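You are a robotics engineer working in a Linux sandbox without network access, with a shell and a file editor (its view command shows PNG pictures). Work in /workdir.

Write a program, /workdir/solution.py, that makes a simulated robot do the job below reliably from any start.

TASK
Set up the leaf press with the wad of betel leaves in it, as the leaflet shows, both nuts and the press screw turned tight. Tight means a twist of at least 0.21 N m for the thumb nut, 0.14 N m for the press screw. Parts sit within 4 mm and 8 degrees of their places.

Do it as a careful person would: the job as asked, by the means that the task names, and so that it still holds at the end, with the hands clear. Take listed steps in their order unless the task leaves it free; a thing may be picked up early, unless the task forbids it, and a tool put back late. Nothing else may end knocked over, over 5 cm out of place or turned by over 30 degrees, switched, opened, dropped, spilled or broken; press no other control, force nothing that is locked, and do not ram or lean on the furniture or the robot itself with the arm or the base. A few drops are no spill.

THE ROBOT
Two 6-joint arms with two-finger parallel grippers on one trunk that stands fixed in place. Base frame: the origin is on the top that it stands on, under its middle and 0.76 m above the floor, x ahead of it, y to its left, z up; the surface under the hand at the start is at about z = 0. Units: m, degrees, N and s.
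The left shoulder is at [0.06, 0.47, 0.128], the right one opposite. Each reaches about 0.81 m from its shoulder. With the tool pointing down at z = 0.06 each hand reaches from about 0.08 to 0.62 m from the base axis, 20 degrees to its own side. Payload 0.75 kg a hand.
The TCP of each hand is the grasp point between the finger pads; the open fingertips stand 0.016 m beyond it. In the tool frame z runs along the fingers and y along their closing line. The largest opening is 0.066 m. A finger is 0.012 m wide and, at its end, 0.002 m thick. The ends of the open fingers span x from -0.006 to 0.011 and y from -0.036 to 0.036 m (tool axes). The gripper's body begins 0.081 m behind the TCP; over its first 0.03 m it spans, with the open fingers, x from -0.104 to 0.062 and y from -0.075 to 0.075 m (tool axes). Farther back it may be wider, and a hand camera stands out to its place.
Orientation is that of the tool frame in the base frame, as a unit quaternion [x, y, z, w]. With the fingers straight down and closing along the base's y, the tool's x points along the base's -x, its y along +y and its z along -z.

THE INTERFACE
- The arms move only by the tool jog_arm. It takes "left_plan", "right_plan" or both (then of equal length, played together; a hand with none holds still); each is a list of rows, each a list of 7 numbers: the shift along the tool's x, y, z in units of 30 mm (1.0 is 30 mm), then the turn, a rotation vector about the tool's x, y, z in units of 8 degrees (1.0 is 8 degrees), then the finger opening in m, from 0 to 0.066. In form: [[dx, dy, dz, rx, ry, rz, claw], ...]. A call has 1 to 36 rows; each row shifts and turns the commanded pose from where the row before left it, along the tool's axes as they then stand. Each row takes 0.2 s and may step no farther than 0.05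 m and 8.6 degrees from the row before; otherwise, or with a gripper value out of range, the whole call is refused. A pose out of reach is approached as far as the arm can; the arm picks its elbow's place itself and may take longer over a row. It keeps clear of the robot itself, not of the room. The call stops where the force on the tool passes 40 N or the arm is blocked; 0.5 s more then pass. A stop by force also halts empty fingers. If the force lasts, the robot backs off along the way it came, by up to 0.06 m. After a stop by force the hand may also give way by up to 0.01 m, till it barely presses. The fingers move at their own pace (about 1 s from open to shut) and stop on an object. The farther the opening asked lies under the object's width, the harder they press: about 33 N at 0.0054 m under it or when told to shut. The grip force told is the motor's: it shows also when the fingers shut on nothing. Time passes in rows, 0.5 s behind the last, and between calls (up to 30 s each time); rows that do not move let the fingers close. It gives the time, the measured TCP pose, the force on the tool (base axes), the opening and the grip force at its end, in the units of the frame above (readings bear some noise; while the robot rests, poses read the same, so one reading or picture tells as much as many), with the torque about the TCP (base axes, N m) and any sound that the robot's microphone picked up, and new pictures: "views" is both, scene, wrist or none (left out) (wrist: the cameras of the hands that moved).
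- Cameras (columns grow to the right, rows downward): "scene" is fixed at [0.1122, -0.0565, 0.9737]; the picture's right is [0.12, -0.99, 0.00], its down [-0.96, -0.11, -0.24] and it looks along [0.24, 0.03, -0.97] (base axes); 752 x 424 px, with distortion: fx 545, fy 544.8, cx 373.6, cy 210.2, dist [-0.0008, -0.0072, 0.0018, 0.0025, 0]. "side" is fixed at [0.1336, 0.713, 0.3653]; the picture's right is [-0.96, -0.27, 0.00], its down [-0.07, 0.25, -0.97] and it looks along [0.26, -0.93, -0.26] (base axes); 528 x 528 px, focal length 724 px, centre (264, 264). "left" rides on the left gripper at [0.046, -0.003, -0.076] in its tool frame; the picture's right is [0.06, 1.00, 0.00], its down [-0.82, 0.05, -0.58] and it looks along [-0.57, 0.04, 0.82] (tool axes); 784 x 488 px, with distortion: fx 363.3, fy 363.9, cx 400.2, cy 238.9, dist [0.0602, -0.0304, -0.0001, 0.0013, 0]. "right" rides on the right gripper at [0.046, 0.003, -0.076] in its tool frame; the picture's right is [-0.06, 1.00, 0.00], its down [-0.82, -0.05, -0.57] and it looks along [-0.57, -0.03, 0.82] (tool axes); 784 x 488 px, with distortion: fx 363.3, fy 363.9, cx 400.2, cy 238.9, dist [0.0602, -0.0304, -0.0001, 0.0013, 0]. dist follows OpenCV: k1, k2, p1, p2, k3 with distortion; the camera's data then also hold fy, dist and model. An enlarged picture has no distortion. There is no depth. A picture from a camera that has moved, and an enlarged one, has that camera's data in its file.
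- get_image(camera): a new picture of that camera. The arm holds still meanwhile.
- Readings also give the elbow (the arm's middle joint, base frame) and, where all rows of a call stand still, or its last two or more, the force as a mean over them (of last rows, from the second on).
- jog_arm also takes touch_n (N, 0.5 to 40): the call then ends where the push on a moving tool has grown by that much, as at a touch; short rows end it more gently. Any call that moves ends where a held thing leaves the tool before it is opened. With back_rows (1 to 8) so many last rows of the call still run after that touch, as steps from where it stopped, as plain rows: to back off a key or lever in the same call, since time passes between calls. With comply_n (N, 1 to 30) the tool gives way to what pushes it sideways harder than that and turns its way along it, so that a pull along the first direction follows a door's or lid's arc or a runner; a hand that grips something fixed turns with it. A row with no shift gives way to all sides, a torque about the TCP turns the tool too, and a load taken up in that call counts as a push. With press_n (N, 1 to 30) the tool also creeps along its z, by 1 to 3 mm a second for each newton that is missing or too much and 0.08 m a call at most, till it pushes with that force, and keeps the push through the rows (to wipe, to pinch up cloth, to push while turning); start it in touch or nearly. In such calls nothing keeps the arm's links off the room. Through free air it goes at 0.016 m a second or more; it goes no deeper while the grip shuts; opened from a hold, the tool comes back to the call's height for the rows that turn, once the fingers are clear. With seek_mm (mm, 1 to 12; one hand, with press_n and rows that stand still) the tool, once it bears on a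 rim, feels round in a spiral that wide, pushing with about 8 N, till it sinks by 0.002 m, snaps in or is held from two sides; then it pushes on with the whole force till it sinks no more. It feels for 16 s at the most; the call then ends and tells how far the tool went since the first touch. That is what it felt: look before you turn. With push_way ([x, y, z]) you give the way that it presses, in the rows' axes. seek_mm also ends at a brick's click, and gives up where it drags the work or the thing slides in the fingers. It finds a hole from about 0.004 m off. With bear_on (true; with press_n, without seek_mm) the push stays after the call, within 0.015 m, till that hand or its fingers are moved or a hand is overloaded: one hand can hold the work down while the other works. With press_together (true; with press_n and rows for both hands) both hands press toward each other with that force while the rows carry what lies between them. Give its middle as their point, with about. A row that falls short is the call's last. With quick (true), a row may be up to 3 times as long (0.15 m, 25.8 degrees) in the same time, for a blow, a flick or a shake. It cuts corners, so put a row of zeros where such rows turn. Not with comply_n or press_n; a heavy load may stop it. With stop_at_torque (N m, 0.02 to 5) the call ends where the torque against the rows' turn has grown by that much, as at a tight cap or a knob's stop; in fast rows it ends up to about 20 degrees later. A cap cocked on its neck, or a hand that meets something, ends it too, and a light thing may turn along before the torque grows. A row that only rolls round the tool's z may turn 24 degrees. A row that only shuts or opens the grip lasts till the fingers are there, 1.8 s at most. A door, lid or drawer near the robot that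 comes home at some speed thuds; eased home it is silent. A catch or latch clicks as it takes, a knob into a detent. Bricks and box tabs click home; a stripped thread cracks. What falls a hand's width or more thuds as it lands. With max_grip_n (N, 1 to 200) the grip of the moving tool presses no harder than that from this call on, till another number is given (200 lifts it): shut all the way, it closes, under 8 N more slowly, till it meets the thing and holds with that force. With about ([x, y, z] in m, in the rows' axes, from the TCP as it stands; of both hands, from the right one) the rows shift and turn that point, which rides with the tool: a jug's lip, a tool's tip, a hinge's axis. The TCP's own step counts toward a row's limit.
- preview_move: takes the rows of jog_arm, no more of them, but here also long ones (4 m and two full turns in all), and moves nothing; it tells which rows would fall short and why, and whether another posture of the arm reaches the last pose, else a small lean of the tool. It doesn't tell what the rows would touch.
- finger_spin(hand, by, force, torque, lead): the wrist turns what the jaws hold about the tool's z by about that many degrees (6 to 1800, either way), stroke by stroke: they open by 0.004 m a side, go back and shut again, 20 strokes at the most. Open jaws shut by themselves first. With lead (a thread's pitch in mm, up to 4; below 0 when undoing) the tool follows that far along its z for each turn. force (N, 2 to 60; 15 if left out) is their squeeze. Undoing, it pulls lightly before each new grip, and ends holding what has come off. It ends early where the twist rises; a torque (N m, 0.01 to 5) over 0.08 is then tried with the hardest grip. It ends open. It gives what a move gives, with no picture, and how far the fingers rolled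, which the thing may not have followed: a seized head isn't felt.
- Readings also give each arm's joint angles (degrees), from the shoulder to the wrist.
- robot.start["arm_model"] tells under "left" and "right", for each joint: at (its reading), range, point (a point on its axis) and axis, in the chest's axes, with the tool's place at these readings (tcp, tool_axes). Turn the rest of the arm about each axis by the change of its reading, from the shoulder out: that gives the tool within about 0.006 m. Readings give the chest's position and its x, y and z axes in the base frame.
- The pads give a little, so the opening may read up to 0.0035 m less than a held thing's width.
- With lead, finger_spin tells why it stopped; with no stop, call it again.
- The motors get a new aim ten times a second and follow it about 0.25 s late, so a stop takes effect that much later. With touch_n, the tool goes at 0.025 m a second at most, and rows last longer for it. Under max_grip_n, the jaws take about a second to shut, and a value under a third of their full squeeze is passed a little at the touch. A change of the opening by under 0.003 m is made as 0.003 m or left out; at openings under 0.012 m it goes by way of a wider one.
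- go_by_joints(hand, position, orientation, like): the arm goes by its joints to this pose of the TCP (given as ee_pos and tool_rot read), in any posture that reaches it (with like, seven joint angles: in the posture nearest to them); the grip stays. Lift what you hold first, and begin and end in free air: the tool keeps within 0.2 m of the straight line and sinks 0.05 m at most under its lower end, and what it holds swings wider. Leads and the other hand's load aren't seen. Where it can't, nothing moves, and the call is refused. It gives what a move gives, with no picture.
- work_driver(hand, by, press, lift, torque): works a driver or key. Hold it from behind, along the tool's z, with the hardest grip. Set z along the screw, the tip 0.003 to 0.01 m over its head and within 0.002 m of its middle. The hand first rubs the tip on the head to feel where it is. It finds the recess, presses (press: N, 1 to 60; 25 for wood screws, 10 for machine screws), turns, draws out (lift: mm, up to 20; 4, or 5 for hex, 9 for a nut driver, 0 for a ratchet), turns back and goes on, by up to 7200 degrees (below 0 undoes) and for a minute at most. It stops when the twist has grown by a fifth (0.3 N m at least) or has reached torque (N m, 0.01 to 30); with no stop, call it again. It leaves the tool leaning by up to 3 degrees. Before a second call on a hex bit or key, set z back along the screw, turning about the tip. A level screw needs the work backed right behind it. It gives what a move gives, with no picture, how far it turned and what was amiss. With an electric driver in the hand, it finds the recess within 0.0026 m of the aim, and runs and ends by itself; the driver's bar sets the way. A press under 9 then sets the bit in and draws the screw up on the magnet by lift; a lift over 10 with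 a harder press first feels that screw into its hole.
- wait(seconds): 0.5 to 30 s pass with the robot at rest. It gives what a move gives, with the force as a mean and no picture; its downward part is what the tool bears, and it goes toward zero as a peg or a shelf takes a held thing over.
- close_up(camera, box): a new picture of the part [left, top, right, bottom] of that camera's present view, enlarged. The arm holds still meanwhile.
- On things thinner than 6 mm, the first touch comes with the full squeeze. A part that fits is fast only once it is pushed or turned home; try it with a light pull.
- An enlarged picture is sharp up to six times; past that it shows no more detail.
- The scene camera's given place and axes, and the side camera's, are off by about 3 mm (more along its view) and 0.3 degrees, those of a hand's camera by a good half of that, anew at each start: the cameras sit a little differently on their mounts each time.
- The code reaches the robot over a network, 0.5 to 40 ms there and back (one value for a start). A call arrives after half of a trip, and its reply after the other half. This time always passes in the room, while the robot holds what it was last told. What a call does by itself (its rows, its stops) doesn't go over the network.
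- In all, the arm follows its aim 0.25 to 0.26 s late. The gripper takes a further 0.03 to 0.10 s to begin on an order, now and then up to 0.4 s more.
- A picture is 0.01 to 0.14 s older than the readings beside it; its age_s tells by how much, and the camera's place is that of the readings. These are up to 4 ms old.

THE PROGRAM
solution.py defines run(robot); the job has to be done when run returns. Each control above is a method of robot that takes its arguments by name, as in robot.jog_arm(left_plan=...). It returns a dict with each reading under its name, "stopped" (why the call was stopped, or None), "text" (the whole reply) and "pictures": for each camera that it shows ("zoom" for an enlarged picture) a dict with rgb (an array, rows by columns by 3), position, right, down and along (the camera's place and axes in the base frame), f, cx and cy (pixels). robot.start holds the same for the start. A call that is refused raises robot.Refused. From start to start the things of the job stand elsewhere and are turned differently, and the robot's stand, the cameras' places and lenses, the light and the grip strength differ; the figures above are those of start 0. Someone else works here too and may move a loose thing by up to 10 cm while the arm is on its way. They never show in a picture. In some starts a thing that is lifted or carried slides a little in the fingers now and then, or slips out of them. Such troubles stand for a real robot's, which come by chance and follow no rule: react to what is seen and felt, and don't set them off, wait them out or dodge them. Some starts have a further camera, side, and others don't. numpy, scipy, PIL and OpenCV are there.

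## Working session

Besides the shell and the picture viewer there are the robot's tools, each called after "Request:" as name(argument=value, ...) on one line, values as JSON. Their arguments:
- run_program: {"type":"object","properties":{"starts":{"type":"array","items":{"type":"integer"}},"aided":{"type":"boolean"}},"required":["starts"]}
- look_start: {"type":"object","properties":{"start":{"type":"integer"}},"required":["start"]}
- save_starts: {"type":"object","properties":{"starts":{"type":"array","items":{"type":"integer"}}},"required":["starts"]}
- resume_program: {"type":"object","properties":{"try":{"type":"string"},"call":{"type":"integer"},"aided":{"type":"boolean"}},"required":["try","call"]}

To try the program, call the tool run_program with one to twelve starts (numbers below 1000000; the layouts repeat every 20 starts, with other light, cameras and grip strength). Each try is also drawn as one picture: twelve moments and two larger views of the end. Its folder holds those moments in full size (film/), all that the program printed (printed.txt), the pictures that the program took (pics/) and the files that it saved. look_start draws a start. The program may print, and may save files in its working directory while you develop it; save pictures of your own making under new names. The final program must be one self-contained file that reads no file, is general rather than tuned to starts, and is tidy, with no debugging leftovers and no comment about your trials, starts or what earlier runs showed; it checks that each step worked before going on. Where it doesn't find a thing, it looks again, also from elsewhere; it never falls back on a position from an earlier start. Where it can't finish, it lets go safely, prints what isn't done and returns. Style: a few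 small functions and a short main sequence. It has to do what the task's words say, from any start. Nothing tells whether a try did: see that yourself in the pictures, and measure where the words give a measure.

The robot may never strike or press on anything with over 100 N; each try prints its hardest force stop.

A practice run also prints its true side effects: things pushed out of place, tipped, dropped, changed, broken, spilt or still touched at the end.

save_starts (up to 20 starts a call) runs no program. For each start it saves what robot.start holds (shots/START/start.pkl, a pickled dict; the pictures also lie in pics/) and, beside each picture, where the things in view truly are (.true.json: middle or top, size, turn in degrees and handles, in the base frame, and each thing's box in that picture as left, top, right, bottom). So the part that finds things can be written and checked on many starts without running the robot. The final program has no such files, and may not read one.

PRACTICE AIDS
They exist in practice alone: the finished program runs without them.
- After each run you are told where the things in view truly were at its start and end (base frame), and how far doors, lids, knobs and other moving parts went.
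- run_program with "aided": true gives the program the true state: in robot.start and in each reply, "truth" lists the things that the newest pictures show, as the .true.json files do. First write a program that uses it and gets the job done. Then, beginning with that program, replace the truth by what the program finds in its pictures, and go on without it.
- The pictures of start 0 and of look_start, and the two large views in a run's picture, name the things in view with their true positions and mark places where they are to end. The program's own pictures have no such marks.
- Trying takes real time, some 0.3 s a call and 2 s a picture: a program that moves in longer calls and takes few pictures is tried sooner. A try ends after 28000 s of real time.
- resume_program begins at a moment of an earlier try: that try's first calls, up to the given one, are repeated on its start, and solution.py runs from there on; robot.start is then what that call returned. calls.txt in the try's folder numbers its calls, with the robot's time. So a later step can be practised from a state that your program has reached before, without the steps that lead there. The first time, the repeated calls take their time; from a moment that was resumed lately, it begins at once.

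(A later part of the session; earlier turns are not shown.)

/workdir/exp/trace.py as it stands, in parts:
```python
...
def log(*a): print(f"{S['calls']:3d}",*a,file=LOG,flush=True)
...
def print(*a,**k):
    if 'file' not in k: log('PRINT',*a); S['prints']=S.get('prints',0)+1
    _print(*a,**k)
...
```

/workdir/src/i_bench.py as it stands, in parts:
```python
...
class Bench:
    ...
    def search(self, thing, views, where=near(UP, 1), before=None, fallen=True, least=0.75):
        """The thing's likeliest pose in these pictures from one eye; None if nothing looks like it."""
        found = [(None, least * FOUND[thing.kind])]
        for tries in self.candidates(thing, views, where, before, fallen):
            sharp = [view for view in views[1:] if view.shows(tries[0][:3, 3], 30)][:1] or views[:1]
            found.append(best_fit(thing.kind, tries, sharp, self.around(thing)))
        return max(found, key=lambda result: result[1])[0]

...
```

View /workdir/v/a.png

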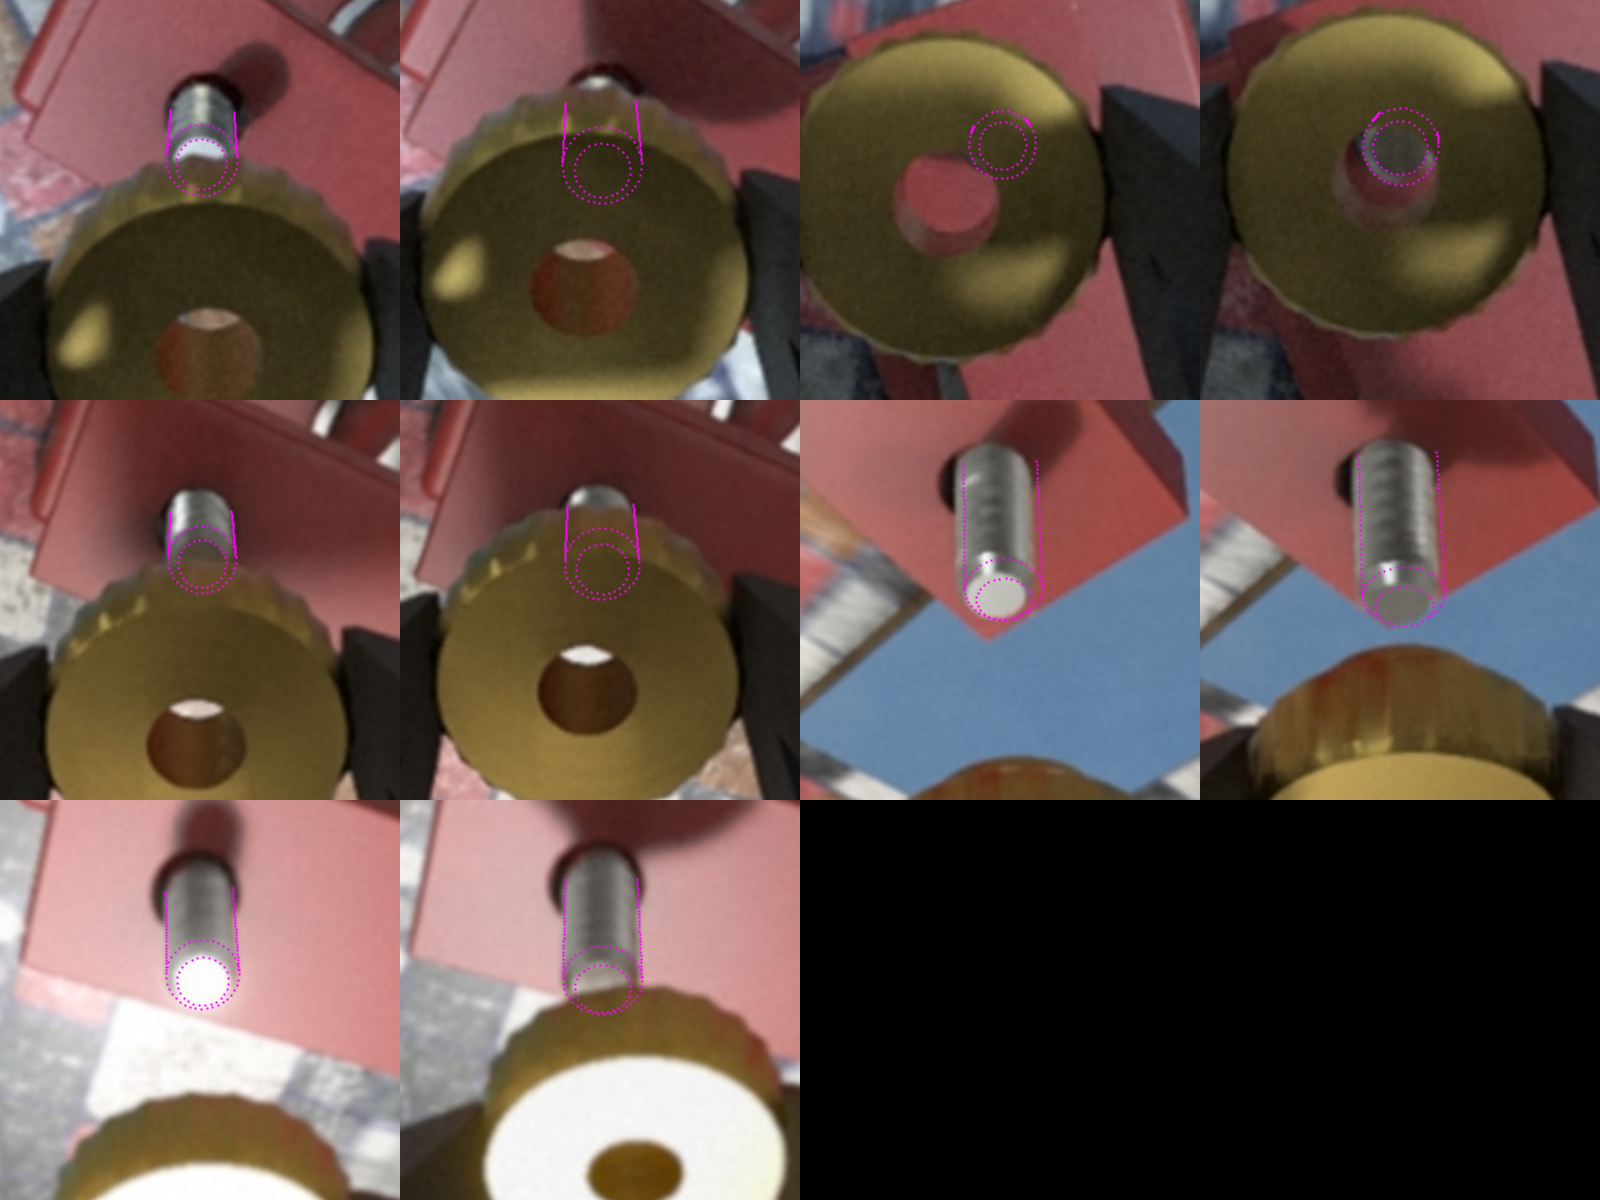

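```bash
cd /workdir && cat > t_stat.py <<'E'
import re,sys,glob,numpy as np,collections
runs=[r for p in sys.argv[1:] for r in sorted(glob.glob(f'/workdir/runs/{p}*/log.txt'))]
F=[];CH=collections.defaultdict(list);INS=collections.defaultdict(list);SIT=collections.defaultdict(list);LAST=collections.defaultdict(list)
for r in runs:
    kind=None; ease=None; truth=None
    for l in open(r):
        m=re.search(r'=== MOUNT (\w+)',l)
        if m: kind=m[1]
        if ' ease ' in l:
            ease=l; st=re.findall(r'(-?[\d.]+)/([\d.]+)/(-?\d+)',l); F+=[int(c) for a,b,c in st if float(a)>9]
        m=re.search(r'fit check_hand (\w+) ([\d.]+)/([\d.]+)',l)
        if m and 'loose' not in l: CH[m[1]].append(float(m[2]))
        if 'fingers let_go' in l: LAST[kind].append(re.search(r'left (\S+) \[(\S+ \S+)',ease).groups())
        if ' look ' in l: truth=[list(map(int,t)) for t in re.findall(kind+r' \[(-?\d+), (-?\d+), (-?\d+)\]',l)]
        m=re.search(r'inspect (\w+) ([\d.]+).* best \[(\S+) (\S+) (\S+)\]',l)
        if m and 'search' not in l and truth:
            p=np.array([float(x) for x in m.groups()[2:]]); d=min(np.linalg.norm(p-t) for t in truth)
            INS[m[1],bool(d<(42 if m[1] in('screw','beaker','basket','piston') else 20))].append(float(m[2]))
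        m=re.search(r'fit sits (\w+) ([\d.]+)/',l)
        if m: SIT[m[1]].append(float(m[2]))
q=lambda v:f'n{len(v)} '+' '.join(f'{x:.2f}' for x in np.percentile(v,[0,5,50,95,100]))
print('free force',sorted(collections.Counter(F).items()))
for k,v in CH.items(): print('hand',k,q(v))
for k,v in sorted(INS.items()): print('inspect',k,q(v))
for k,v in SIT.items(): print('sits',k,q(v))
for k in('beaker','basket','piston'): print(k,' | '.join(a+': '+b for a,b in LAST[k]))
E
./py t_stat.py 023 025
```

```text
free force [(-4, 7), (-3, 2), (-2, 3), (-1, 17), (0, 31), (1, 32), (2, 226), (3, 239), (4, 54), (5, 1), (12, 1), (14, 1), (15, 1)]
hand beaker n36 0.32 0.35 0.43 0.50 0.51
hand basket n32 0.39 0.43 0.53 0.61 0.63
hand wad n39 0.21 0.24 0.34 0.41 0.43
hand piston n33 0.24 0.30 0.49 0.68 0.73
hand crossbar n32 0.47 0.49 0.55 0.62 0.63
hand nut n55 0.47 0.51 0.60 0.71 0.74
hand screw n13 0.15 0.17 0.27 0.45 0.50
inspect ('basket', True) n11 0.44 0.45 0.51 0.57 0.62
inspect ('beaker', False) n33 0.13 0.14 0.20 0.32 0.34
inspect ('beaker', True) n13 0.38 0.39 0.42 0.49 0.50
inspect ('crossbar', True) n15 0.45 0.46 0.54 0.63 0.65
inspect ('nut', False) n25 0.17 0.21 0.28 0.35 0.38
inspect ('nut', True) n68 0.33 0.38 0.60 0.74 0.77
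inspect ('piston', True) n14 0.19 0.30 0.52 0.62 0.66
inspect ('screw', False) n52 0.09 0.10 0.14 0.22 0.31
inspect ('screw', True) n22 0.17 0.23 0.37 0.39 0.42
inspect ('wad', True) n17 0.25 0.27 0.36 0.42 0.43
sits beaker n11 0.43 0.44 0.47 0.53 0.54
sits basket n11 0.49 0.49 0.56 0.62 0.63
sits wad n14 0.25 0.26 0.33 0.43 0.44
sits piston n13 0.29 0.34 0.52 0.63 0.64
sits crossbar n10 0.47 0.49 0.57 0.66 0.71
sits nut n24 0.25 0.43 0.53 0.70 0.73
sits screw n11 0.28 0.29 0.29 0.35 0.38
beaker 2.8: -0.3 -0.0 | 3.1: 0.4 1.3 | 2.9: 0.3 0.9 | 3.0: -1.5 -0.1 | 1.0: -1.2 1.1 | 2.3: -0.5 -0.7 | 3.0: 0.5 0.3 | 3.0: -0.8 -0.8 | 3.1: -0.2 0.8 | 3.7: -0.7 1.2 | 2.8: -0.8 -1.5 | 0.5: -2.1 2.5
basket 3.2: 0.3 0.9 | 3.3: -0.3 0.5 | 3.2: 0.7 2.1 | 4.4: -0.3 0.5 | 3.6: 0.2 1.0 | 0.9: -0.5 1.8 | 3.2: -1.3 1.8 | 3.9: -0.6 1.5 | 0.6: -1.9 1.4 | 1.4: -2.2 1.4 | 4.1: -0.7 3.0
piston 3.5: -2.5 1.7 | 0.8: 0.6 1.6 | 0.0: 0.4 1.7 | 0.5: 0.5 2.1 | 1.0: 0.1 2.9 | 0.7: -0.2 2.6 | 4.3: 0.1 2.0 | 3.9: -1.9 -1.4 | 4.3: -0.5 2.6 | -0.0: -0.9 1.2 | 0.8: -1.5 2.7 | 0.7: -2.0 2.0
```

```bash
cd /workdir && ls && wc -l src/* && cat build.sh && cat src/a_cam.py src/b_map.py src/c_kin.py
```

```text
__pycache__
build.sh
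dev.py
exp
lg
mont.py
pics
py
rs
runs
shots
solution.py
src
start0
t_cal1.py
t_cal2.py
t_det.py
t_det2.py
t_dim.py
t_dim2.py
t_dim3.py
t_fin.py
t_fin2.py
t_hist.py
t_hy.py
t_learn.py
t_loc.py
t_mask.py
t_n1.py
t_n2.py
t_n3.py
t_n4.py
t_n5.py
t_plan.py
t_reach.py
t_reach2.py
t_s1.py
t_s2.py
t_s3.py
t_s4.py
t_s5.py
t_s6.py
t_s7.py
t_s8.py
t_s9.py
t_scr.py
t_stat.py
t_stud.py
t_tmp.py
t_why.py
t_why2.py
tab.py
v
  103 src/a_cam.py
  112 src/b_map.py
   52 src/c_kin.py
   96 src/d_shape.py
   42 src/e_parts.py
  187 src/f_find.py
   68 src/f_fit.py
   43 src/f_room.py
  228 src/g_arm.py
  164 src/h_plan.py
  180 src/i_bench.py
  236 src/j_job.py
 1511 total
#!/bin/bash
# usage: build.sh main.py  -> solution.py
cd /workdir; for f in src/[a-y]_*.py "$@"; do cat $f; echo; echo; done > solution.py; python3 -m py_compile solution.py
import copy

import numpy as np
import cv2
from scipy.optimize import least_squares
from scipy.spatial.transform import Rotation

UP = np.array([0.0, 0.0, 1.0])


def unit(v):
    v = np.asarray(v, float)
    return v / np.linalg.norm(v, axis=-1, keepdims=True)


def rot(v):
    return cv2.Rodrigues(np.asarray(v, float))[0]


def rotvec(R):
    return Rotation.from_matrix(R).as_rotvec()


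def pose(R=None, p=(0, 0, 0)):
    T = np.eye(4)
    T[:3, :3] = np.eye(3) if R is None else R
    T[:3, 3] = p
    return T


def inv(T):
    return pose(T[:3, :3].T, -T[:3, :3].T @ T[:3, 3])


def apply(T, P):
    return np.asarray(P) @ T[:3, :3].T + T[:3, 3]


def nudge(T, x):
    return pose(rot(x[3:6]) @ T[:3, :3], T[:3, 3] + x[:3])


def blur(img, sigma):
    return cv2.GaussianBlur(img, (0, 0), sigma)


def disc(r):
    return cv2.getStructuringElement(cv2.MORPH_ELLIPSE, (2 * r + 1, 2 * r + 1))


def grey_of(rgb):
    """The colour that a grey of middle brightness has in this picture."""
    c = np.log(blur(rgb.astype(np.float32), 1.5)[::4, ::4].reshape(-1, 3) + 8)
    c = c[c[:, 1] > np.percentile(c[:, 1], 35)]
    tint = c - c[:, 1:2]
    middle = np.median(tint, axis=0)
    for width in (0.15, 0.1, 0.07, 0.07):
        middle = np.average(tint, axis=0, weights=np.exp(-0.5 * ((tint - middle) ** 2).sum(axis=1) / width ** 2) + 1e-9)
    return np.exp(middle + np.percentile(c[:, 1], 35))


class View:
    """A picture without distortion, and the camera's pose T."""

    def __init__(self, pic, white=None):
        self.K = np.array([[pic["f"], 0, pic["cx"]], [0, pic.get("fy", pic["f"]), pic["cy"]], [0, 0, 1.0]])
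        self.rgb = np.ascontiguousarray(pic["rgb"])
        self.free = np.full(self.rgb.shape[:2], 255, np.uint8)
        if "dist" in pic:
            self.rgb, self.free = (cv2.undistort(a, self.K, np.asarray(pic["dist"], float)) for a in (self.rgb, self.free))
        self.free = cv2.erode(self.free, disc(3), borderValue=0)
        axes = np.array([pic["right"], pic["down"], pic["along"]], float).T
        self.T = self.told = pose(Rotation.from_matrix(axes).as_matrix(), pic["position"])
        self.white = grey_of(self.rgb) if white is None else white
        self.slopes = self.greens = None

    @property
    def eye(self):
        return self.T[:3, 3]

    def shows(self, point, border=0):
        uv = self.project(point)
        return bool(np.all(uv > border) and np.all(uv < np.array(self.free.shape[::-1]) - border))

    def project(self, P, T=None):
        q = apply(inv(self.T if T is None else T), P)
        return (q[..., :2] / np.maximum(q[..., 2:], 1e-3)) * self.K[[0, 1], [0, 1]] + self.K[:2, 2]

    def cover(self, P, margin, T=None):
        """Takes the convex outline of these points out of the usable part of the picture."""
        hull = cv2.convexHull(np.clip(self.project(P, T), -9000, 9000).astype(np.int32))
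        cv2.fillConvexPoly(self.free, hull, 0)
        cv2.polylines(self.free, [hull], True, 0, max(1, int(2 * margin)))

    def ortho(self, img, corner, size, step, z=0.0, T=None):
        Ti = inv(self.T if T is None else T)
        plane = np.array([[step, 0, corner[0]], [0, step, corner[1]], [0, 0, z], [0, 0, 1]])
        return cv2.warpPerspective(img, self.K @ Ti[:3] @ plane, size, flags=cv2.INTER_LINEAR | cv2.WARP_INVERSE_MAP)


def gap(A, B):
    """Shift and turn that take pose B to pose A."""
    return np.r_[A[:3, 3] - B[:3, 3], rotvec(A[:3, :3] @ B[:3, :3].T)]
def pattern(rgb, ok, fine, wide):
    """Band-passed brightness with even contrast, blind to light, colour cast and what is not ok."""
    w = ok.astype(np.float32)
    g = np.log(rgb.astype(np.float32).mean(axis=2) + 12)
    mean = lambda a, s: blur(a * w, s) / (blur(w, s) + 1e-4)
    band = (mean(g, fine) - mean(g, wide)) * w
    energy = np.sqrt(mean(band * band, 2 * wide))
    return band / (energy + 0.03), energy


def peak(score):
    """Place (column, row) and height of the highest score, between pixels; None if it lies on the border."""
    _, top, _, (u, v) = cv2.minMaxLoc(score)
    if not (0 < u < score.shape[1] - 1 and 0 < v < score.shape[0] - 1):
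        return None
    s = score[v - 1:v + 2, u - 1:u + 2].astype(float)
    g = np.array([s[1, 2] - s[1, 0], s[2, 1] - s[0, 1]]) / 2
    xy = (s[2, 2] + s[0, 0] - s[0, 2] - s[2, 0]) / 4
    H = np.array([[s[1, 0] + s[1, 2] - 2 * top, xy], [xy, s[0, 1] + s[2, 1] - 2 * top]])
    sharp = np.linalg.eigvalsh(-H)
    if sharp[0] < 0.12 * sharp[1] or sharp[1] <= 0:
        return None
    return np.array([u, v]) - np.clip(np.linalg.solve(H, g), -1, 1), top


class Cloth:
    """The table top as the scene camera shows it; a hand camera finds its true pose on this pattern."""
    CORNER, SIZE, STEP = (-0.06, -0.56), (780, 1120), 0.001

    def __init__(self, views, things):
        total, weight = 0, 1e-6
        for view in views:
            w = (cv2.erode(self.flat(view, view.free), disc(1)) == 255) * view.K[0, 0] ** 6
            total, weight = total + self.flat(view, view.rgb) * w[..., None], weight + w
        self.rgb = (total / weight[..., None]).astype(np.uint8)
        self.ok = weight > 1
        bare = copy.copy(views[0])
        bare.free = bare.free.copy()
        for thing in things:
            for piece in thing.shape.pieces:
                bare.cover(apply(thing.T, piece), 2)
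        self.ok &= ~self.plain() & (self.flat(bare, bare.free) == 255)
        small = cv2.resize(self.rgb, None, fx=0.5, fy=0.5, interpolation=cv2.INTER_AREA)
        self.layers = {1: (pattern(self.rgb, self.ok, 1.0, 4)[0], self.ok),
                       2: (pattern(small, self.ok[::2, ::2], 1.0, 6)[0], self.ok[::2, ::2])}

    def plain(self):
        """Where large things without the pattern lie: boards, plates, the leaflet, the arms."""
        rough = pattern(self.rgb, self.ok, 0.8, 2)[1]
        calm = cv2.morphologyEx((rough < 0.3 * np.median(rough[self.ok])).astype(np.uint8), cv2.MORPH_OPEN, disc(2))
        mask = np.zeros_like(calm)
        for outline in cv2.findContours(calm, cv2.RETR_EXTERNAL, cv2.CHAIN_APPROX_SIMPLE)[0]:
            if cv2.contourArea(outline) > 500:
                cv2.drawContours(mask, [outline], -1, 1, -1)
        return cv2.dilate(cv2.morphologyEx(mask, cv2.MORPH_CLOSE, disc(20)), disc(10)) > 0

    def flat(self, view, img):
        return view.ortho(img, self.CORNER, self.SIZE, self.STEP)

    def matches(self, view, T, level, half, reach, least):
        """Pairs of a point on the table and the pixel that shows it."""
        ref, ref_ok = self.layers[level]
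        step = self.STEP * level
        corner = np.array(self.CORNER) + (level - 1) * self.STEP / 2
        soft = blur(view.rgb, max(0.3, 0.4 * step * view.K[0, 0] / T[2, 3] * 0.8))
        img = view.ortho(soft, corner, ref.shape[::-1], step, T=T)
        ok = view.ortho(view.free, corner, ref.shape[::-1], step, T=T) == 255
        v, u = np.mgrid[:ref.shape[0], :ref.shape[1]]
        dx, dy = corner[0] + u * step - T[0, 3], corner[1] + v * step - T[1, 3]
        ok &= (np.hypot(dx, dy) < 2.2 * T[2, 3]) & (dx * T[0, 2] + dy * T[1, 2] > T[2, 3] * T[2, 2])
        cur, energy = pattern(img, ok, 1.0, 2 + 2 * level)
        full = cv2.blur((ok & ref_ok if reach < 8 else ok).astype(np.float32), (2 * half + 1,) * 2) > (0.97 if level == 1 else 0.75)
        use = full & (energy > 0.035)
        apart = max(half // 2, int(np.sqrt(use.sum() / 260)))
        m, points, pixels = half + reach, [], []
        for r, c in zip(*np.nonzero(use & (u % apart == 0) & (v % apart == 0))):
            if m <= r < ref.shape[0] - m and m <= c < ref.shape[1] - m:
                found = peak(cv2.matchTemplate(ref[r - m:r + m + 1, c - m:c + m + 1],
                                               cur[r - half:r + half + 1, c - half:c + half + 1], cv2.TM_CCOEFF_NORMED))
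                if found and found[1] > least:
                    points.append([*(corner + (found[0] - reach + (c, r)) * step), 0])
                    pixels.append([*(corner + np.array([c, r]) * step), 0])
        return np.reshape(points, (-1, 3)), view.project(np.reshape(pixels, (-1, 3)), T)

    def turn_to_fit(self, view, guess):
        """Pairs of points and pixels that agree on one turn of the camera, from a guess that may be some degrees off."""
        P, uv = self.matches(view, guess, 2, 10, int(np.clip(120 * guess[2, 3], 16, 32)), 0.45)
        rays = unit(np.c_[(uv - view.K[:2, 2]) / view.K[[0, 1], [0, 1]], np.ones(len(uv))]) @ guess[:3, :3].T
        aims, best = unit(P - guess[:3, 3]), []
        for pair in np.random.default_rng(0).integers(len(P), size=(150, 2)) if len(P) else ():
            if rays[pair[0]] @ rays[pair[1]] < 0.995:
                turn = Rotation.align_vectors(aims[pair], rays[pair])[0]
                agree = np.flatnonzero(np.linalg.norm(turn.apply(rays) - aims, axis=1) < 0.025)
                if len(agree) > len(best) and turn.magnitude() < 0.25:
                    best = agree
        return P[best], uv[best]

    def locate(self, view, guess, rough):
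        """The camera's true pose, its covariance and the number of spots that bear it out; None if lost."""
        stages = [(0.002, 2, 8, 6), (0.001, 1, 11, 4)] * rough + [(0.0005, 1, 11, 3), (0.0002, 0, 0, 0)]
        x, (P, uv) = np.zeros(6), self.turn_to_fit(view, guess) if rough else self.matches(view, guess, 1, 11, 6, 0.6)
        for noise, level, half, reach in stages:
            if len(P) < 6:
                return None
            scale = view.K[0, 0] * noise / np.linalg.norm(P - guess[:3, 3], axis=1)[:, None]
            miss = lambda x: np.r_[((view.project(P, nudge(guess, x)) - uv) / scale).ravel(), x[:3] / 0.012, x[3:] / 0.15]
            result = least_squares(miss, x, loss="cauchy", x_scale=0.01)
            x = result.x
            if level:
                P, uv = self.matches(view, nudge(guess, x), level, half, reach, 0.6)
        good = (np.linalg.norm(result.fun[:-6].reshape(-1, 2), axis=1) < 2.5).sum()
        return (nudge(guess, x), 9 * np.linalg.inv(result.jac.T @ result.jac), good) if good >= 10 else None
def turn_z(a):
    return np.array([[np.cos(a), -np.sin(a), 0], [np.sin(a), np.cos(a), 0], [0, 0, 1]])


def turn_y(a):
    return np.array([[np.cos(a), 0, np.sin(a)], [0, 1, 0], [-np.sin(a), 0, np.cos(a)]])


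def spun(T, angle):
    return T @ pose(turn_z(angle))


def lifted(T, height):
    return pose(T[:3, :3], T[:3, 3] + UP * height)


def backed(T, distance):
    return T @ pose(p=(0, 0, -distance))


class Linkage:
    """The arm's kinematics in radians, with the elbow up and the wrist bent one way.
    errors: of the six joints' zeros, of the shoulder's place and tilt, and of the hand's place on the wrist."""
    UPPER, FORE, HAND = np.array([0.0595, 0, 0.3]), 0.3, 0.1997
    KINK = np.arctan2(UPPER[0], UPPER[2])
    LIMITS = np.radians([[-170, -100, 14, -165, 12, -168], [170, 68, 170, 165, 123, 168]])

    def __init__(self, shoulder, errors=np.zeros(14)):
        self.shoulder, self.errors = shoulder, errors
        self.base = pose(rot([*errors[9:11], 0]), shoulder + errors[6:9])
        self.hand = errors[11:] + UP * self.HAND

    def forward(self, q):
        q = q + self.errors[:6]
        waist = turn_z(q[0])
        fore = waist @ turn_y(q[1] + q[2]) @ turn_z(q[3])
        R = fore @ turn_y(q[4]) @ turn_z(q[5])
        return self.base @ pose(R, waist @ turn_y(q[1]) @ self.UPPER + fore[:, 2] * self.FORE + R @ self.hand)

    def solve(self, T):
        """Joint angles for this pose; where it is too far, those of the stretched arm."""
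        T = inv(self.base) @ T
        w, upper = T[:3, 3] - T[:3, :3] @ self.hand, np.linalg.norm(self.UPPER)
        bend = np.arccos(min(1, max(-1, (w @ w - upper ** 2 - self.FORE ** 2) / (2 * upper * self.FORE))))
        lean = np.arctan2(np.hypot(*w[:2]), w[2]) - np.arctan2(self.FORE * np.sin(bend), upper + self.FORE * np.cos(bend))
        q = [np.arctan2(w[1], w[0]), lean - self.KINK, bend + self.KINK]
        M = (turn_z(q[0]) @ turn_y(q[1] + q[2])).T @ T[:3, :3]
        return np.array(q + [np.arctan2(M[1, 2], M[0, 2]), np.arctan2(np.hypot(*M[:2, 2]), M[2, 2]), np.arctan2(M[2, 1], -M[2, 0])]) - self.errors[:6]

    def spare(self, q):
        """How far each joint is from its nearer limit."""
        return np.minimum(q - self.LIMITS[0], self.LIMITS[1] - q)
```

```bash
cd /workdir && cat src/d_shape.py src/e_parts.py src/f_find.py
```

```text
class Shape:
    """Turned pieces (x of the axis, outline of (radius, z) points) and boxes (lowest corner, highest corner), in mm.
    From the height lobed on, a piece has six lobes. Of a soft shape only the outline shows."""

    def __init__(self, turned, boxes=(), lobed=np.inf, soft=False):
        self.lobed, self.soft = lobed / 1000, soft
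        self.turned = [(x / 1000, np.array(outline, float) / 1000) for x, outline in turned]
        self.boxes = np.array(boxes, float).reshape(-1, 2, 3) / 1000
        self.tables = []
        for _, outline in self.turned:
            table = np.zeros((1200, 200), np.uint8)
            cv2.fillPoly(table, [np.round((outline + (0, 0.1)) * 4000).astype(np.int32)], 1)
            self.tables.append(cv2.erode(table, disc(1)) > 0)
        self.skin, self.pieces = np.vstack(self.surfaces(0.001)), self.surfaces(0.006)
        self.points = np.vstack(self.pieces)
        self.middle = UP * self.points[:, 2].max() / 2

    def swell(self, angle, z):
        return 1 + 0.072 * np.cos(6 * angle) * (z >= self.lobed)

    def ring(self, x, r, z, angles):
        r = r * self.swell(angles, z)
        return np.c_[x + r * np.cos(angles), r * np.sin(angles), z + 0 * angles]

    def surfaces(self, spacing):
        """Points all over each piece."""
        pieces = []
        for x, outline in self.turned:
            a = np.linspace(0, 2 * np.pi, 8 + int(2 * np.pi * outline[:, 0].max() / spacing))
            steps = np.vstack([outline[:1]] + [between(p, q, spacing) for p, q in zip(outline, outline[1:])])
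            pieces.append(np.vstack([self.ring(x, r, z, a) for r, z in steps]))
        return pieces + [frustum((*lo[:2], *hi[:2], lo[2]), (*lo[:2], *hi[:2], hi[2]), spacing) for lo, hi in self.boxes]

    def inside(self, P):
        row = np.clip((P[..., 2] + 0.1) * 4000 + 0.5, 0, 1199).astype(int)
        hit = np.zeros(P.shape[:-1], bool)
        for (x, _), table in zip(self.turned, self.tables):
            r = np.hypot(P[..., 0] - x, P[..., 1])
            if self.lobed < np.inf:
                r /= self.swell(np.arctan2(P[..., 1], P[..., 0]), P[..., 2])
            hit |= table[row, np.minimum(r * 4000 + 0.5, 199).astype(int)]
        for lo, hi in self.boxes:
            hit |= ((P > lo + 3e-4) & (P < hi - 3e-4)).all(axis=-1)
        return hit

    def hides(self, P, eye, reach=0.09):
        steps = 0.0008 + reach * np.linspace(0, 1, 48) ** 1.6
        return self.inside(P[:, None] + unit(eye - P)[:, None] * steps[:, None]).any(axis=1)

    def facing(self, x, low, high, angles, eye):
        """Above zero where the band between two points of an outline faces the eye."""
        at, on = (self.ring(x, *(low + high) / 2, angles + step) for step in (0, 0.001))
        return (np.cross(on - at, self.ring(x, *high, angles) - at) * (eye - at)).sum(axis=1)

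    def edges(self, eye, spacing):
        """Points on the edges and outlines that the eye sees, and their tangents."""
        points, tangents, lines = [], [], []
        for x, outline in self.turned:
            for i in np.flatnonzero(outline[:, 0] > 0):
                a = np.linspace(0, 2 * np.pi, max(12, int(2 * np.pi * outline[i, 0] / spacing)), endpoint=False)
                if self.soft:
                    a = a[self.facing(x, *outline[i - 1:i + 1], a, eye) * self.facing(x, *outline[i:i + 2], a, eye) < 0]
                points.append(self.ring(x, *outline[i], a))
                tangents.append(unit(self.ring(x, *outline[i], a + 0.001) - points[-1]))
            for low, high in zip(outline, outline[1:]):
                if high[1] - low[1] > 0.003 and low[0] > 0:
                    a = np.linspace(0, 2 * np.pi, 49)
                    f = self.facing(x, low, high, a, eye)
                    i = np.flatnonzero(f[:-1] * f[1:] < 0)
                    a = a[i] + a[1] * f[i] / (f[i] - f[i + 1])
                    lines += zip(self.ring(x, *low, a), self.ring(x, *high, a))
        for (x0, y0, z0), (x1, y1, z1) in self.boxes:
            ring = [(x1, y1), (x0, y1), (x0, y0), (x1, y0), (x1, y1)]
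            for a, b in zip(ring, ring[1:]):
                lines += [[(*a, z0), (*b, z0)], [(*a, z1), (*b, z1)], [(*a, z0), (*a, z1)]]
        for a, b in np.array(lines):
            n = max(1, int(np.linalg.norm(b - a) / spacing))
            points.append(a + (b - a) * ((np.arange(n) + 0.5) / n)[:, None])
            tangents.append(np.tile(unit(b - a), (n, 1)))
        points, tangents = np.vstack(points), np.vstack(tangents)
        seen = ~self.hides(points, eye)
        return points[seen], tangents[seen]


def between(a, b, spacing):
    a, b = np.asarray(a, float), np.asarray(b, float)
    return np.linspace(a, b, 2 + int(np.abs(b - a).max() / spacing))


def frustum(first, last, spacing):
    """Points on the body between two level rectangles, each given as (x0, y0, x1, y1, z)."""
    points, layers = [], between(first, last, spacing)
    for i, (x0, y0, x1, y1, z) in enumerate(layers):
        grid = np.stack(np.meshgrid(between(x0, x1, spacing), between(y0, y1, spacing), z), axis=-1)[:, :, 0]
        points += [grid.reshape(-1, 3)] if i in (0, len(layers) - 1) else [grid[0], grid[-1], grid[:, 0], grid[:, -1]]
    return np.vstack(points)
POST_X = 62.0
BOARD = ((-160, -52.5, 0), (160, 52.5, 8))
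POST = [(0, 14), (7.2, 14), (7.2, 118), (4, 118), (4, 141.7), (2.8, 143), (0, 143)]
SHAPES = {
    "blue board": Shape([], [BOARD]),
    "teal board": Shape([(75, [(13, 8), (13, 34), (6.5, 34)])], [BOARD] + [((x - 4, -48, 8), (x + 4, -8, 18)) for x in (-30, -110)]),
    "frame": Shape([(0, [(34, 14), (34, 19.8), (30.7, 19.8), (30.4, 14)]), (POST_X, POST), (-POST_X, POST)], [((-85, -48, 0.5), (85, 48, 13.2))]),
    "beaker": Shape([(0, [(0, 0), (27.5, 0), (29, 1.5), (29, 52), (27.3, 51.2), (27.3, 2), (0, 2)])]),
    "basket": Shape([(0, [(0, 0), (22, 0), (24.3, 3), (24.3, 30), (31, 30), (31, 33), (24.3, 33), (24.3, 49), (22.1, 47), (22.1, 2), (0, 2)])]),
    "wad": Shape([(0, [(0, 0), (14.6, 0), (15.6, 4), (15.6, 12), (14.8, 17.7), (0, 17.7)])], soft=True),
    "piston": Shape([(0, [(0, 0), (19, 0), (20.4, 1), (20.4, 8.8), (8, 12), (8, 44.3), (0, 44.3)])]),
    "crossbar": Shape([(0, [(12, 11), (12, 14), (7.6, 14)]), (POST_X, [(4.8, 11)]), (-POST_X, [(4.8, 11)])], [((-80, -15, 0), (80, 15, 11))]),
    "nut": Shape([(0, [(4.2, 0), (8, 0), (8, 5.8), (13.65, 5.8), (13.02, 14), (4.2, 14)])]),
    "screw": Shape([(0, [(0, 0), (4, 0), (5.8, 3.5), (5.8, 24), (11, 24), (11, 28), (6, 28), (6, 46), (17.6, 46), (20.35, 49), (20.35, 59),
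                         (17.6, 62), (0, 62)])], lobed=46),
}


class Fingers:
    """The outlines of the two finger ends in the tool frame."""
    LINES = np.array([[(7.5, 0, 16.9), (-0.7, 0, 16.9)], [(-1.7, 0, 16.9), (-16.7, 4.1, -25)], [(8.5, 4.2, 14), (14.6, 15.8, -15)]]) / 1000
    WEDGE = np.array([(-1.7, 0, 17), (8.5, 0, 17), (8.5, 3, 17), (-21, 5, -36), (19, 5, -36), (19, 24, -36), (-21, 24, -36)]) / 1000
    ROOT = np.array([(x, y, z) for x in (-22, 30) for y in (5, 26) for z in (-42, -66)]) / 1000
    lobed, middle = np.inf, np.zeros(3)

    def __init__(self, opening):
        self.both = lambda P: [(P + (0, opening / 2, 0)) * (1, side, 1) for side in (1, -1)]

    def edges(self, eye, spacing):
        lines = np.vstack(self.both(self.LINES))
        a, b = np.repeat(lines, 14, axis=0).transpose(1, 0, 2)
        return a + (b - a) * np.tile(np.linspace(0.1, 1, 14), len(lines))[:, None], unit(b - a)


FINGER = np.vstack([frustum((-3, 0, 9.5, 3, 17), (-21, 5, 19, 24, -36), 4), frustum((-21, 5, 19, 24, -36), (-22, 5, 30, 26, -75), 8)]) / 1000
BODY = np.vstack([frustum((x0, -y, x1, y, z0), (x0, -y, x1, y, z1), 9) for x0, x1, y, z0, z1 in
                  ((-25, 25, 75, -75, -112), (25, 64, 14, -74, -102), (-106, -25, 35, -105, -145), (-38, 38, 42, -112, -240))]) / 1000


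def hand_points(opening):
    finger = FINGER + (0, opening / 2, 0)
    return np.vstack([finger, finger * (1, -1, 1), BODY])
def above(x, low, high):
    return np.clip((x - low) / (high - low), 0, 1)


def colour_share(rgb, white, colour):
    """How well each pixel has the named colour, from 0 to 1."""
    c = np.log((rgb.astype(np.float32) + 8) / white.astype(np.float32))
    red, blue, light = c[..., 0] - c[..., 1], c[..., 2] - c[..., 1], c.mean(axis=-1)
    plain = lambda: above(np.hypot(red, blue), 0.35, 0.18)
    return {
        "blue": lambda: above(blue, 0.08, 0.18) * above(blue - red, 0.25, 0.4),
        "teal": lambda: above(red, -0.15, -0.28) * above(abs(blue), 0.25, 0.15),
        "red": lambda: above(red, 0.15, 0.35) * above(red + 2 * blue, -0.4, -0.1),
        "green": lambda: above(red, -0.05, -0.15) * above(blue, -0.08, -0.2),
        "brass": lambda: np.maximum(above(blue, -0.12, -0.3) * above(abs(red - 0.1), 0.35, 0.22), 0.8 * above(rgb[..., :2].min(axis=-1), 225, 245)),
        "white": lambda: plain() * above(light, -0.2, 0.3),
        "black": lambda: above(np.hypot(red, blue), 0.45, 0.25) * above(light, -0.25, -0.7),
        "steel": plain,
    }[colour]()


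def greens(view):
    """The same view, showing only how green each pixel is."""
    if view.greens is None:
        c = np.log((blur(view.rgb.astype(np.float32), 0.7) + 8) / view.white)
        share = above(c[..., 0] - c[..., 1], 0.05, -0.05) * above(c[..., 2] - c[..., 1], 0.06, -0.1)
        view.greens = copy.copy(view)
        view.greens.rgb, view.greens.slopes = np.dstack([share * 120 + 60] * 3).astype(np.uint8), None
    return view.greens


# kind: a circle on the part (radius, height on it), the tilts it may stand at, the angles it may have fallen by,
# and its colours, each between two heights on it
LOOKS = {
    "frame": (0.0325, 0.0198, (), (), [("red", 0, 0.0135)]),
    "crossbar": (0.010, 0.014, (), (90, 180), [("red", 0, 0.0111)]),
    "basket": (0.0232, 0.049, (17,), (76, 180), [("steel", 0, 1)]),
    "beaker": (0.0282, 0.052, (13,), (90, 180), [("steel", 0, 1)]),
    "piston": (0.0204, 0.0088, (17,), (109,), [("white", 0, 1)]),
    "wad": (0.0153, 0.0177, (), (90,), [("green", 0, 1)]),
    "screw": (0.019, 0.046, (), (90,), [("black", 0.046, 0.061), ("steel", 0, 0.045)]),
    "nut": (0.0133, 0.014, (15, 45), (90, 180), [("brass", 0, 1)]),
}
AREA = (0.04, -0.47), (560, 900), 0.001
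ON_TABLE = np.array([0.01, 0.01, 1e-4, 1e-4, 1e-4, 0.1])
LOOSE = np.array([0.01, 0.01, 0.005, 0.2, 0.2, 0.2])


def mosaic(views, z, area=AREA):
    """The pictures laid on the level plane at height z, the sharpest on top; and where they show it."""
    total, weight = 0, 1e-9
    for view in views:
        w = (cv2.erode(view.ortho(view.free, *area, z), disc(1)) == 255) * np.float32(view.K[0, 0] / 500) ** 6
        total, weight = total + view.ortho(view.rgb, *area, z) * w[..., None], weight + w
    return (total / weight[..., None]).astype(np.uint8), weight > 1e-6


def find_board(kind, views):
    rgb, _ = mosaic(views, 0.008)
    mask = cv2.morphologyEx((colour_share(blur(rgb, 1), views[0].white, kind.split()[0]) > 0.5).astype(np.uint8), cv2.MORPH_OPEN, disc(5))
    outlines = cv2.findContours(cv2.morphologyEx(mask, cv2.MORPH_CLOSE, disc(25)), cv2.RETR_EXTERNAL, cv2.CHAIN_APPROX_SIMPLE)[0]
    if not outlines:
        return None
    corners = cv2.boxPoints(cv2.minAreaRect(max(outlines, key=cv2.contourArea))) * AREA[2] + AREA[0]
    along = max(corners[1] - corners[0], corners[2] - corners[1], key=np.linalg.norm)
    short = max(0, 0.32 - np.linalg.norm(along)) / 2
    tries = [pose(turn_z(np.arctan2(along[1], along[0]) + half), (*(corners.mean(axis=0) + unit(along) * shift), 0))
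             for half in (0, np.pi) for shift in (-short, short)]
    T, found, _ = max((fit(SHAPES[kind], T, views, ON_TABLE, (0.004, 0.002, 0.001)) for T in tries), key=lambda result: result[1])
    return T if found > 0.2 else None


class Level:
    """The pictures on one level plane, to search it for flat figures: where allowed, and where they differ from those before."""
    V, U = np.mgrid[-60:61, -60:61] * AREA[2]

    def __init__(self, views, z, allowed, before=None):
        v, u = np.mgrid[:AREA[1][1], :AREA[1][0]]
        P = np.dstack([u * AREA[2] + AREA[0][0], v * AREA[2] + AREA[0][1], u * 0 + z])
        rgb, ok = mosaic(views, z)
        use = ok & allowed(P)
        if before:
            old, seen = mosaic(before, z)
            change = np.log((blur(rgb, 1.5) + 15.0) / (blur(old, 1.5) + 15.0))
            use &= (blur(abs(change - np.median(change[ok & seen], axis=0)).max(axis=2), 3) > 0.17) | ~seen
        x, y, w, h = cv2.boundingRect(cv2.dilate(use.astype(np.uint8), np.ones((121, 121), np.uint8)) if use.any() else u.astype(np.uint8))
        self.P, self.use, ok, img = (a[y:y + h, x:x + w] for a in (P, use, ok, blur(rgb.astype(np.float32), 1)))
        gx, gy = (cv2.Scharr(img, cv2.CV_32F, *way) / (32 * (blur(img.mean(axis=2), 3)[..., None] + 25)) for way in ((1, 0), (0, 1)))
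        xx, yy, xy = ((a * b).sum(axis=2) for a, b in ((gx, gx), (gy, gy), (gx, gy)))
        scale = cv2.erode(ok.astype(np.uint8), disc(4)) / (xx + yy + 0.05 ** 2)
        self.grain, self.colour = ((xx - yy) * scale, 2 * xy * scale), lambda name: colour_share(img, views[0].white, name) * ok

    @staticmethod
    def mean(img, where, factor=1):
        return cv2.filter2D(img.astype(np.float32), -1, (where * factor / where.sum()).astype(np.float32))

    def edge(self, where, normal):
        return self.mean(self.grain[0], where, np.cos(2 * normal)) + self.mean(self.grain[1], where, np.sin(2 * normal))

    def circle(self, radius, colour):
        r, share = np.hypot(self.U, self.V), self.colour(colour)
        score = self.edge(np.exp(-0.5 * ((r - radius) / 0.0015) ** 2), np.arctan2(self.V, self.U))
        if colour == "red":
            return score + 0.5 * self.mean(share, r < 1.6 * radius + 0.006)
        return score + 0.5 * self.mean(share, r < radius) - 0.2 * self.mean(share, abs(r - radius - 0.008) < 0.004)

    def lying_screw(self, yaw, black, steel):
        along, across = self.U * np.cos(yaw) + self.V * np.sin(yaw), abs(self.V * np.cos(yaw) - self.U * np.sin(yaw))
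        knob, shaft = (abs(along) < 0.007) & (across < 0.018), (abs(along + 0.033) < 0.02)
        sides = shaft * np.exp(-0.5 * ((across - 0.0058) / 0.001) ** 2)
        ends = (across < 0.018) * np.exp(-0.5 * ((abs(along) - 0.008) / 0.002) ** 2)
        return (self.edge(sides, yaw + np.pi / 2) + 0.4 * self.edge(ends, yaw) + 0.5 * self.mean(black, knob)
                + self.mean(steel, shaft & (across < 0.005)) * 0.5 - 0.3 * self.mean(steel, shaft & (abs(across - 0.012) < 0.004)))

    def peaks(self, score, count):
        rows, columns = np.nonzero((score == cv2.dilate(score, disc(7))) & self.use)
        best = np.argsort(-score[rows, columns])[:count]
        return list(zip(rows[best], columns[best]))


def resting(kind, angle, yaw, point):
    """The part tipped by angle and turned by yaw, with its middle over the point and its underside at the point's height."""
    R = turn_z(yaw) @ rot(np.radians(angle) * np.eye(3)[int(kind != "crossbar")])
    return pose(R, point - np.r_[(R @ SHAPES[kind].middle)[:2], (SHAPES[kind].points @ R[2]).min()])


def guesses(kind, views, allowed, count, before=None, fallen=False):
    """For each of the likeliest spots in these pictures from one eye, the poses that the part may have there."""
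    radius, height, tilts, falls, ((colour, _, _), *_) = LOOKS[kind]
    turns = {
        "frame": [turn_z(a) for a in np.radians(np.arange(0, 180, 10))],
        "crossbar": [turn_z(a) @ rot([b, 0, 0]) for a in np.radians(np.arange(0, 180, 7.5)) for b in (0, 0.6, -0.6)],
        "screw": [turn_y(np.pi)],
    }.get(kind, [np.eye(3)] + [rot(np.radians(a) * turn_z(b)[0]) for a in tilts for b in np.arange(6) * np.pi / 3])
    level = Level(views, {"frame": height, "crossbar": 0.026, "screw": 0.026}.get(kind, height + 0.006), allowed, before)
    found = [[pose(R, level.P[at] - R[:, 2] * height) for R in turns] for at in level.peaks(level.circle(radius, colour), count)]
    if kind == "screw":
        yaws, black, steel = np.radians(np.arange(0, 360, 10)), level.colour("black"), level.colour("steel")
        scores = np.array([level.lying_screw(yaw, black, steel) for yaw in yaws])
        for at in level.peaks(scores.max(axis=0), 2 * count):
            turns = [turn_z(yaws[scores[:, at[0], at[1]].argmax()] + a) @ turn_y(np.pi / 2) for a in (0, 0.25, -0.25)]
            found.append([pose(R, level.P[at] - R[:, 2] * back + UP * rise) for R in turns for back, rise in ((0.054, 0.003), (0.05, 0), (0.058, -0.004))])
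    elif fallen and falls:
        stances = [resting(kind, angle, yaw, UP * 0.004) for angle in falls for yaw in np.radians(np.arange(0, 360, 20))]
        for at in level.peaks(blur(level.colour(colour) * level.use, 500 * radius), count):
            ray, middles = level.P[at] - views[0].eye, [apply(T, SHAPES[kind].middle) for T in stances]
            found.append([pose(T[:3, :3], T[:3, 3] - m + level.P[at] + ray * (m - level.P[at])[2] / ray[2]) for T, m in zip(stances, middles)])
    return found


def coloured(kind, T, views, others=()):
    """The share of the part's visible surface that has its colours."""
    shape, shares = SHAPES[kind], []
    for colour, low, high in LOOKS[kind][-1]:
        P = shape.points[(shape.points[:, 2] >= low) & (shape.points[:, 2] <= high)]
        P = P[np.linspace(0, len(P) - 1, 120).astype(int)]
        for view in views:
            Q = apply(T, P[~shape.hides(P, apply(inv(T), view.eye))])
            if len(Q) and view.shows(T[:3, 3], -100):
                seen = sample(view.free, view.project(Q)[None])[0] == 255
                for other, place in others:
                    seen &= ~other.hides(apply(inv(place), Q), apply(inv(place), view.eye), 0.16)
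                shares += list(colour_share(sample(view.rgb, view.project(Q)[None])[0], view.white, colour)[seen])
    return np.mean(shares) if shares else 0


def refit(kind, T, views, spread, widths, others=()):
    """The part's pose near T, a score for how well it fits the pictures, and the share of it that is in sight.
    The wad's soft outline tells nothing of its tilt."""
    shown = views
    if kind == "wad":
        shown, spread = views + [greens(view) for view in views], spread * (1, 1, 0.3, 0.003, 0.003, 1)
    turns = (0, -0.35, 0.35) if kind == "screw" and widths[0] > 0.002 else (0,)
    T, found, sight = max((fit(SHAPES[kind], spun(T, turn), shown, spread, widths, others) for turn in turns), key=lambda result: result[1])
    return T, found * min(1, 0.5 + sight) * (0.35 + 0.65 * coloured(kind, T, views, others) if kind in LOOKS else 1), sight


def best_fit(kind, tries, views, others=(), spread=None):
    """Of these guesses, the pose that fits the pictures best, its score, and the share of it that is in sight."""
    spread = (ON_TABLE if kind == "frame" or "board" in kind else LOOSE) if spread is None else spread
    fine = np.clip(min(0.8 * np.linalg.norm(view.eye - tries[0][:3, 3]) / view.K[0, 0] for view in views), 0.0003, 0.001)
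    if len(tries) > 15:
        tries = sorted(tries, key=lambda T: -refit(kind, T, views[:1], spread, (0.003,), others)[1])[:10]
    for widths, count in (((0.003, 0.0015), 4), ((0.0015, 0.0008, fine, fine), 1)):
        results = sorted((refit(kind, T, views, spread, widths, others) for T in tries), key=lambda result: -result[1])
        tries = [T for T, _, _ in results[:count]]
    return results[0]
```

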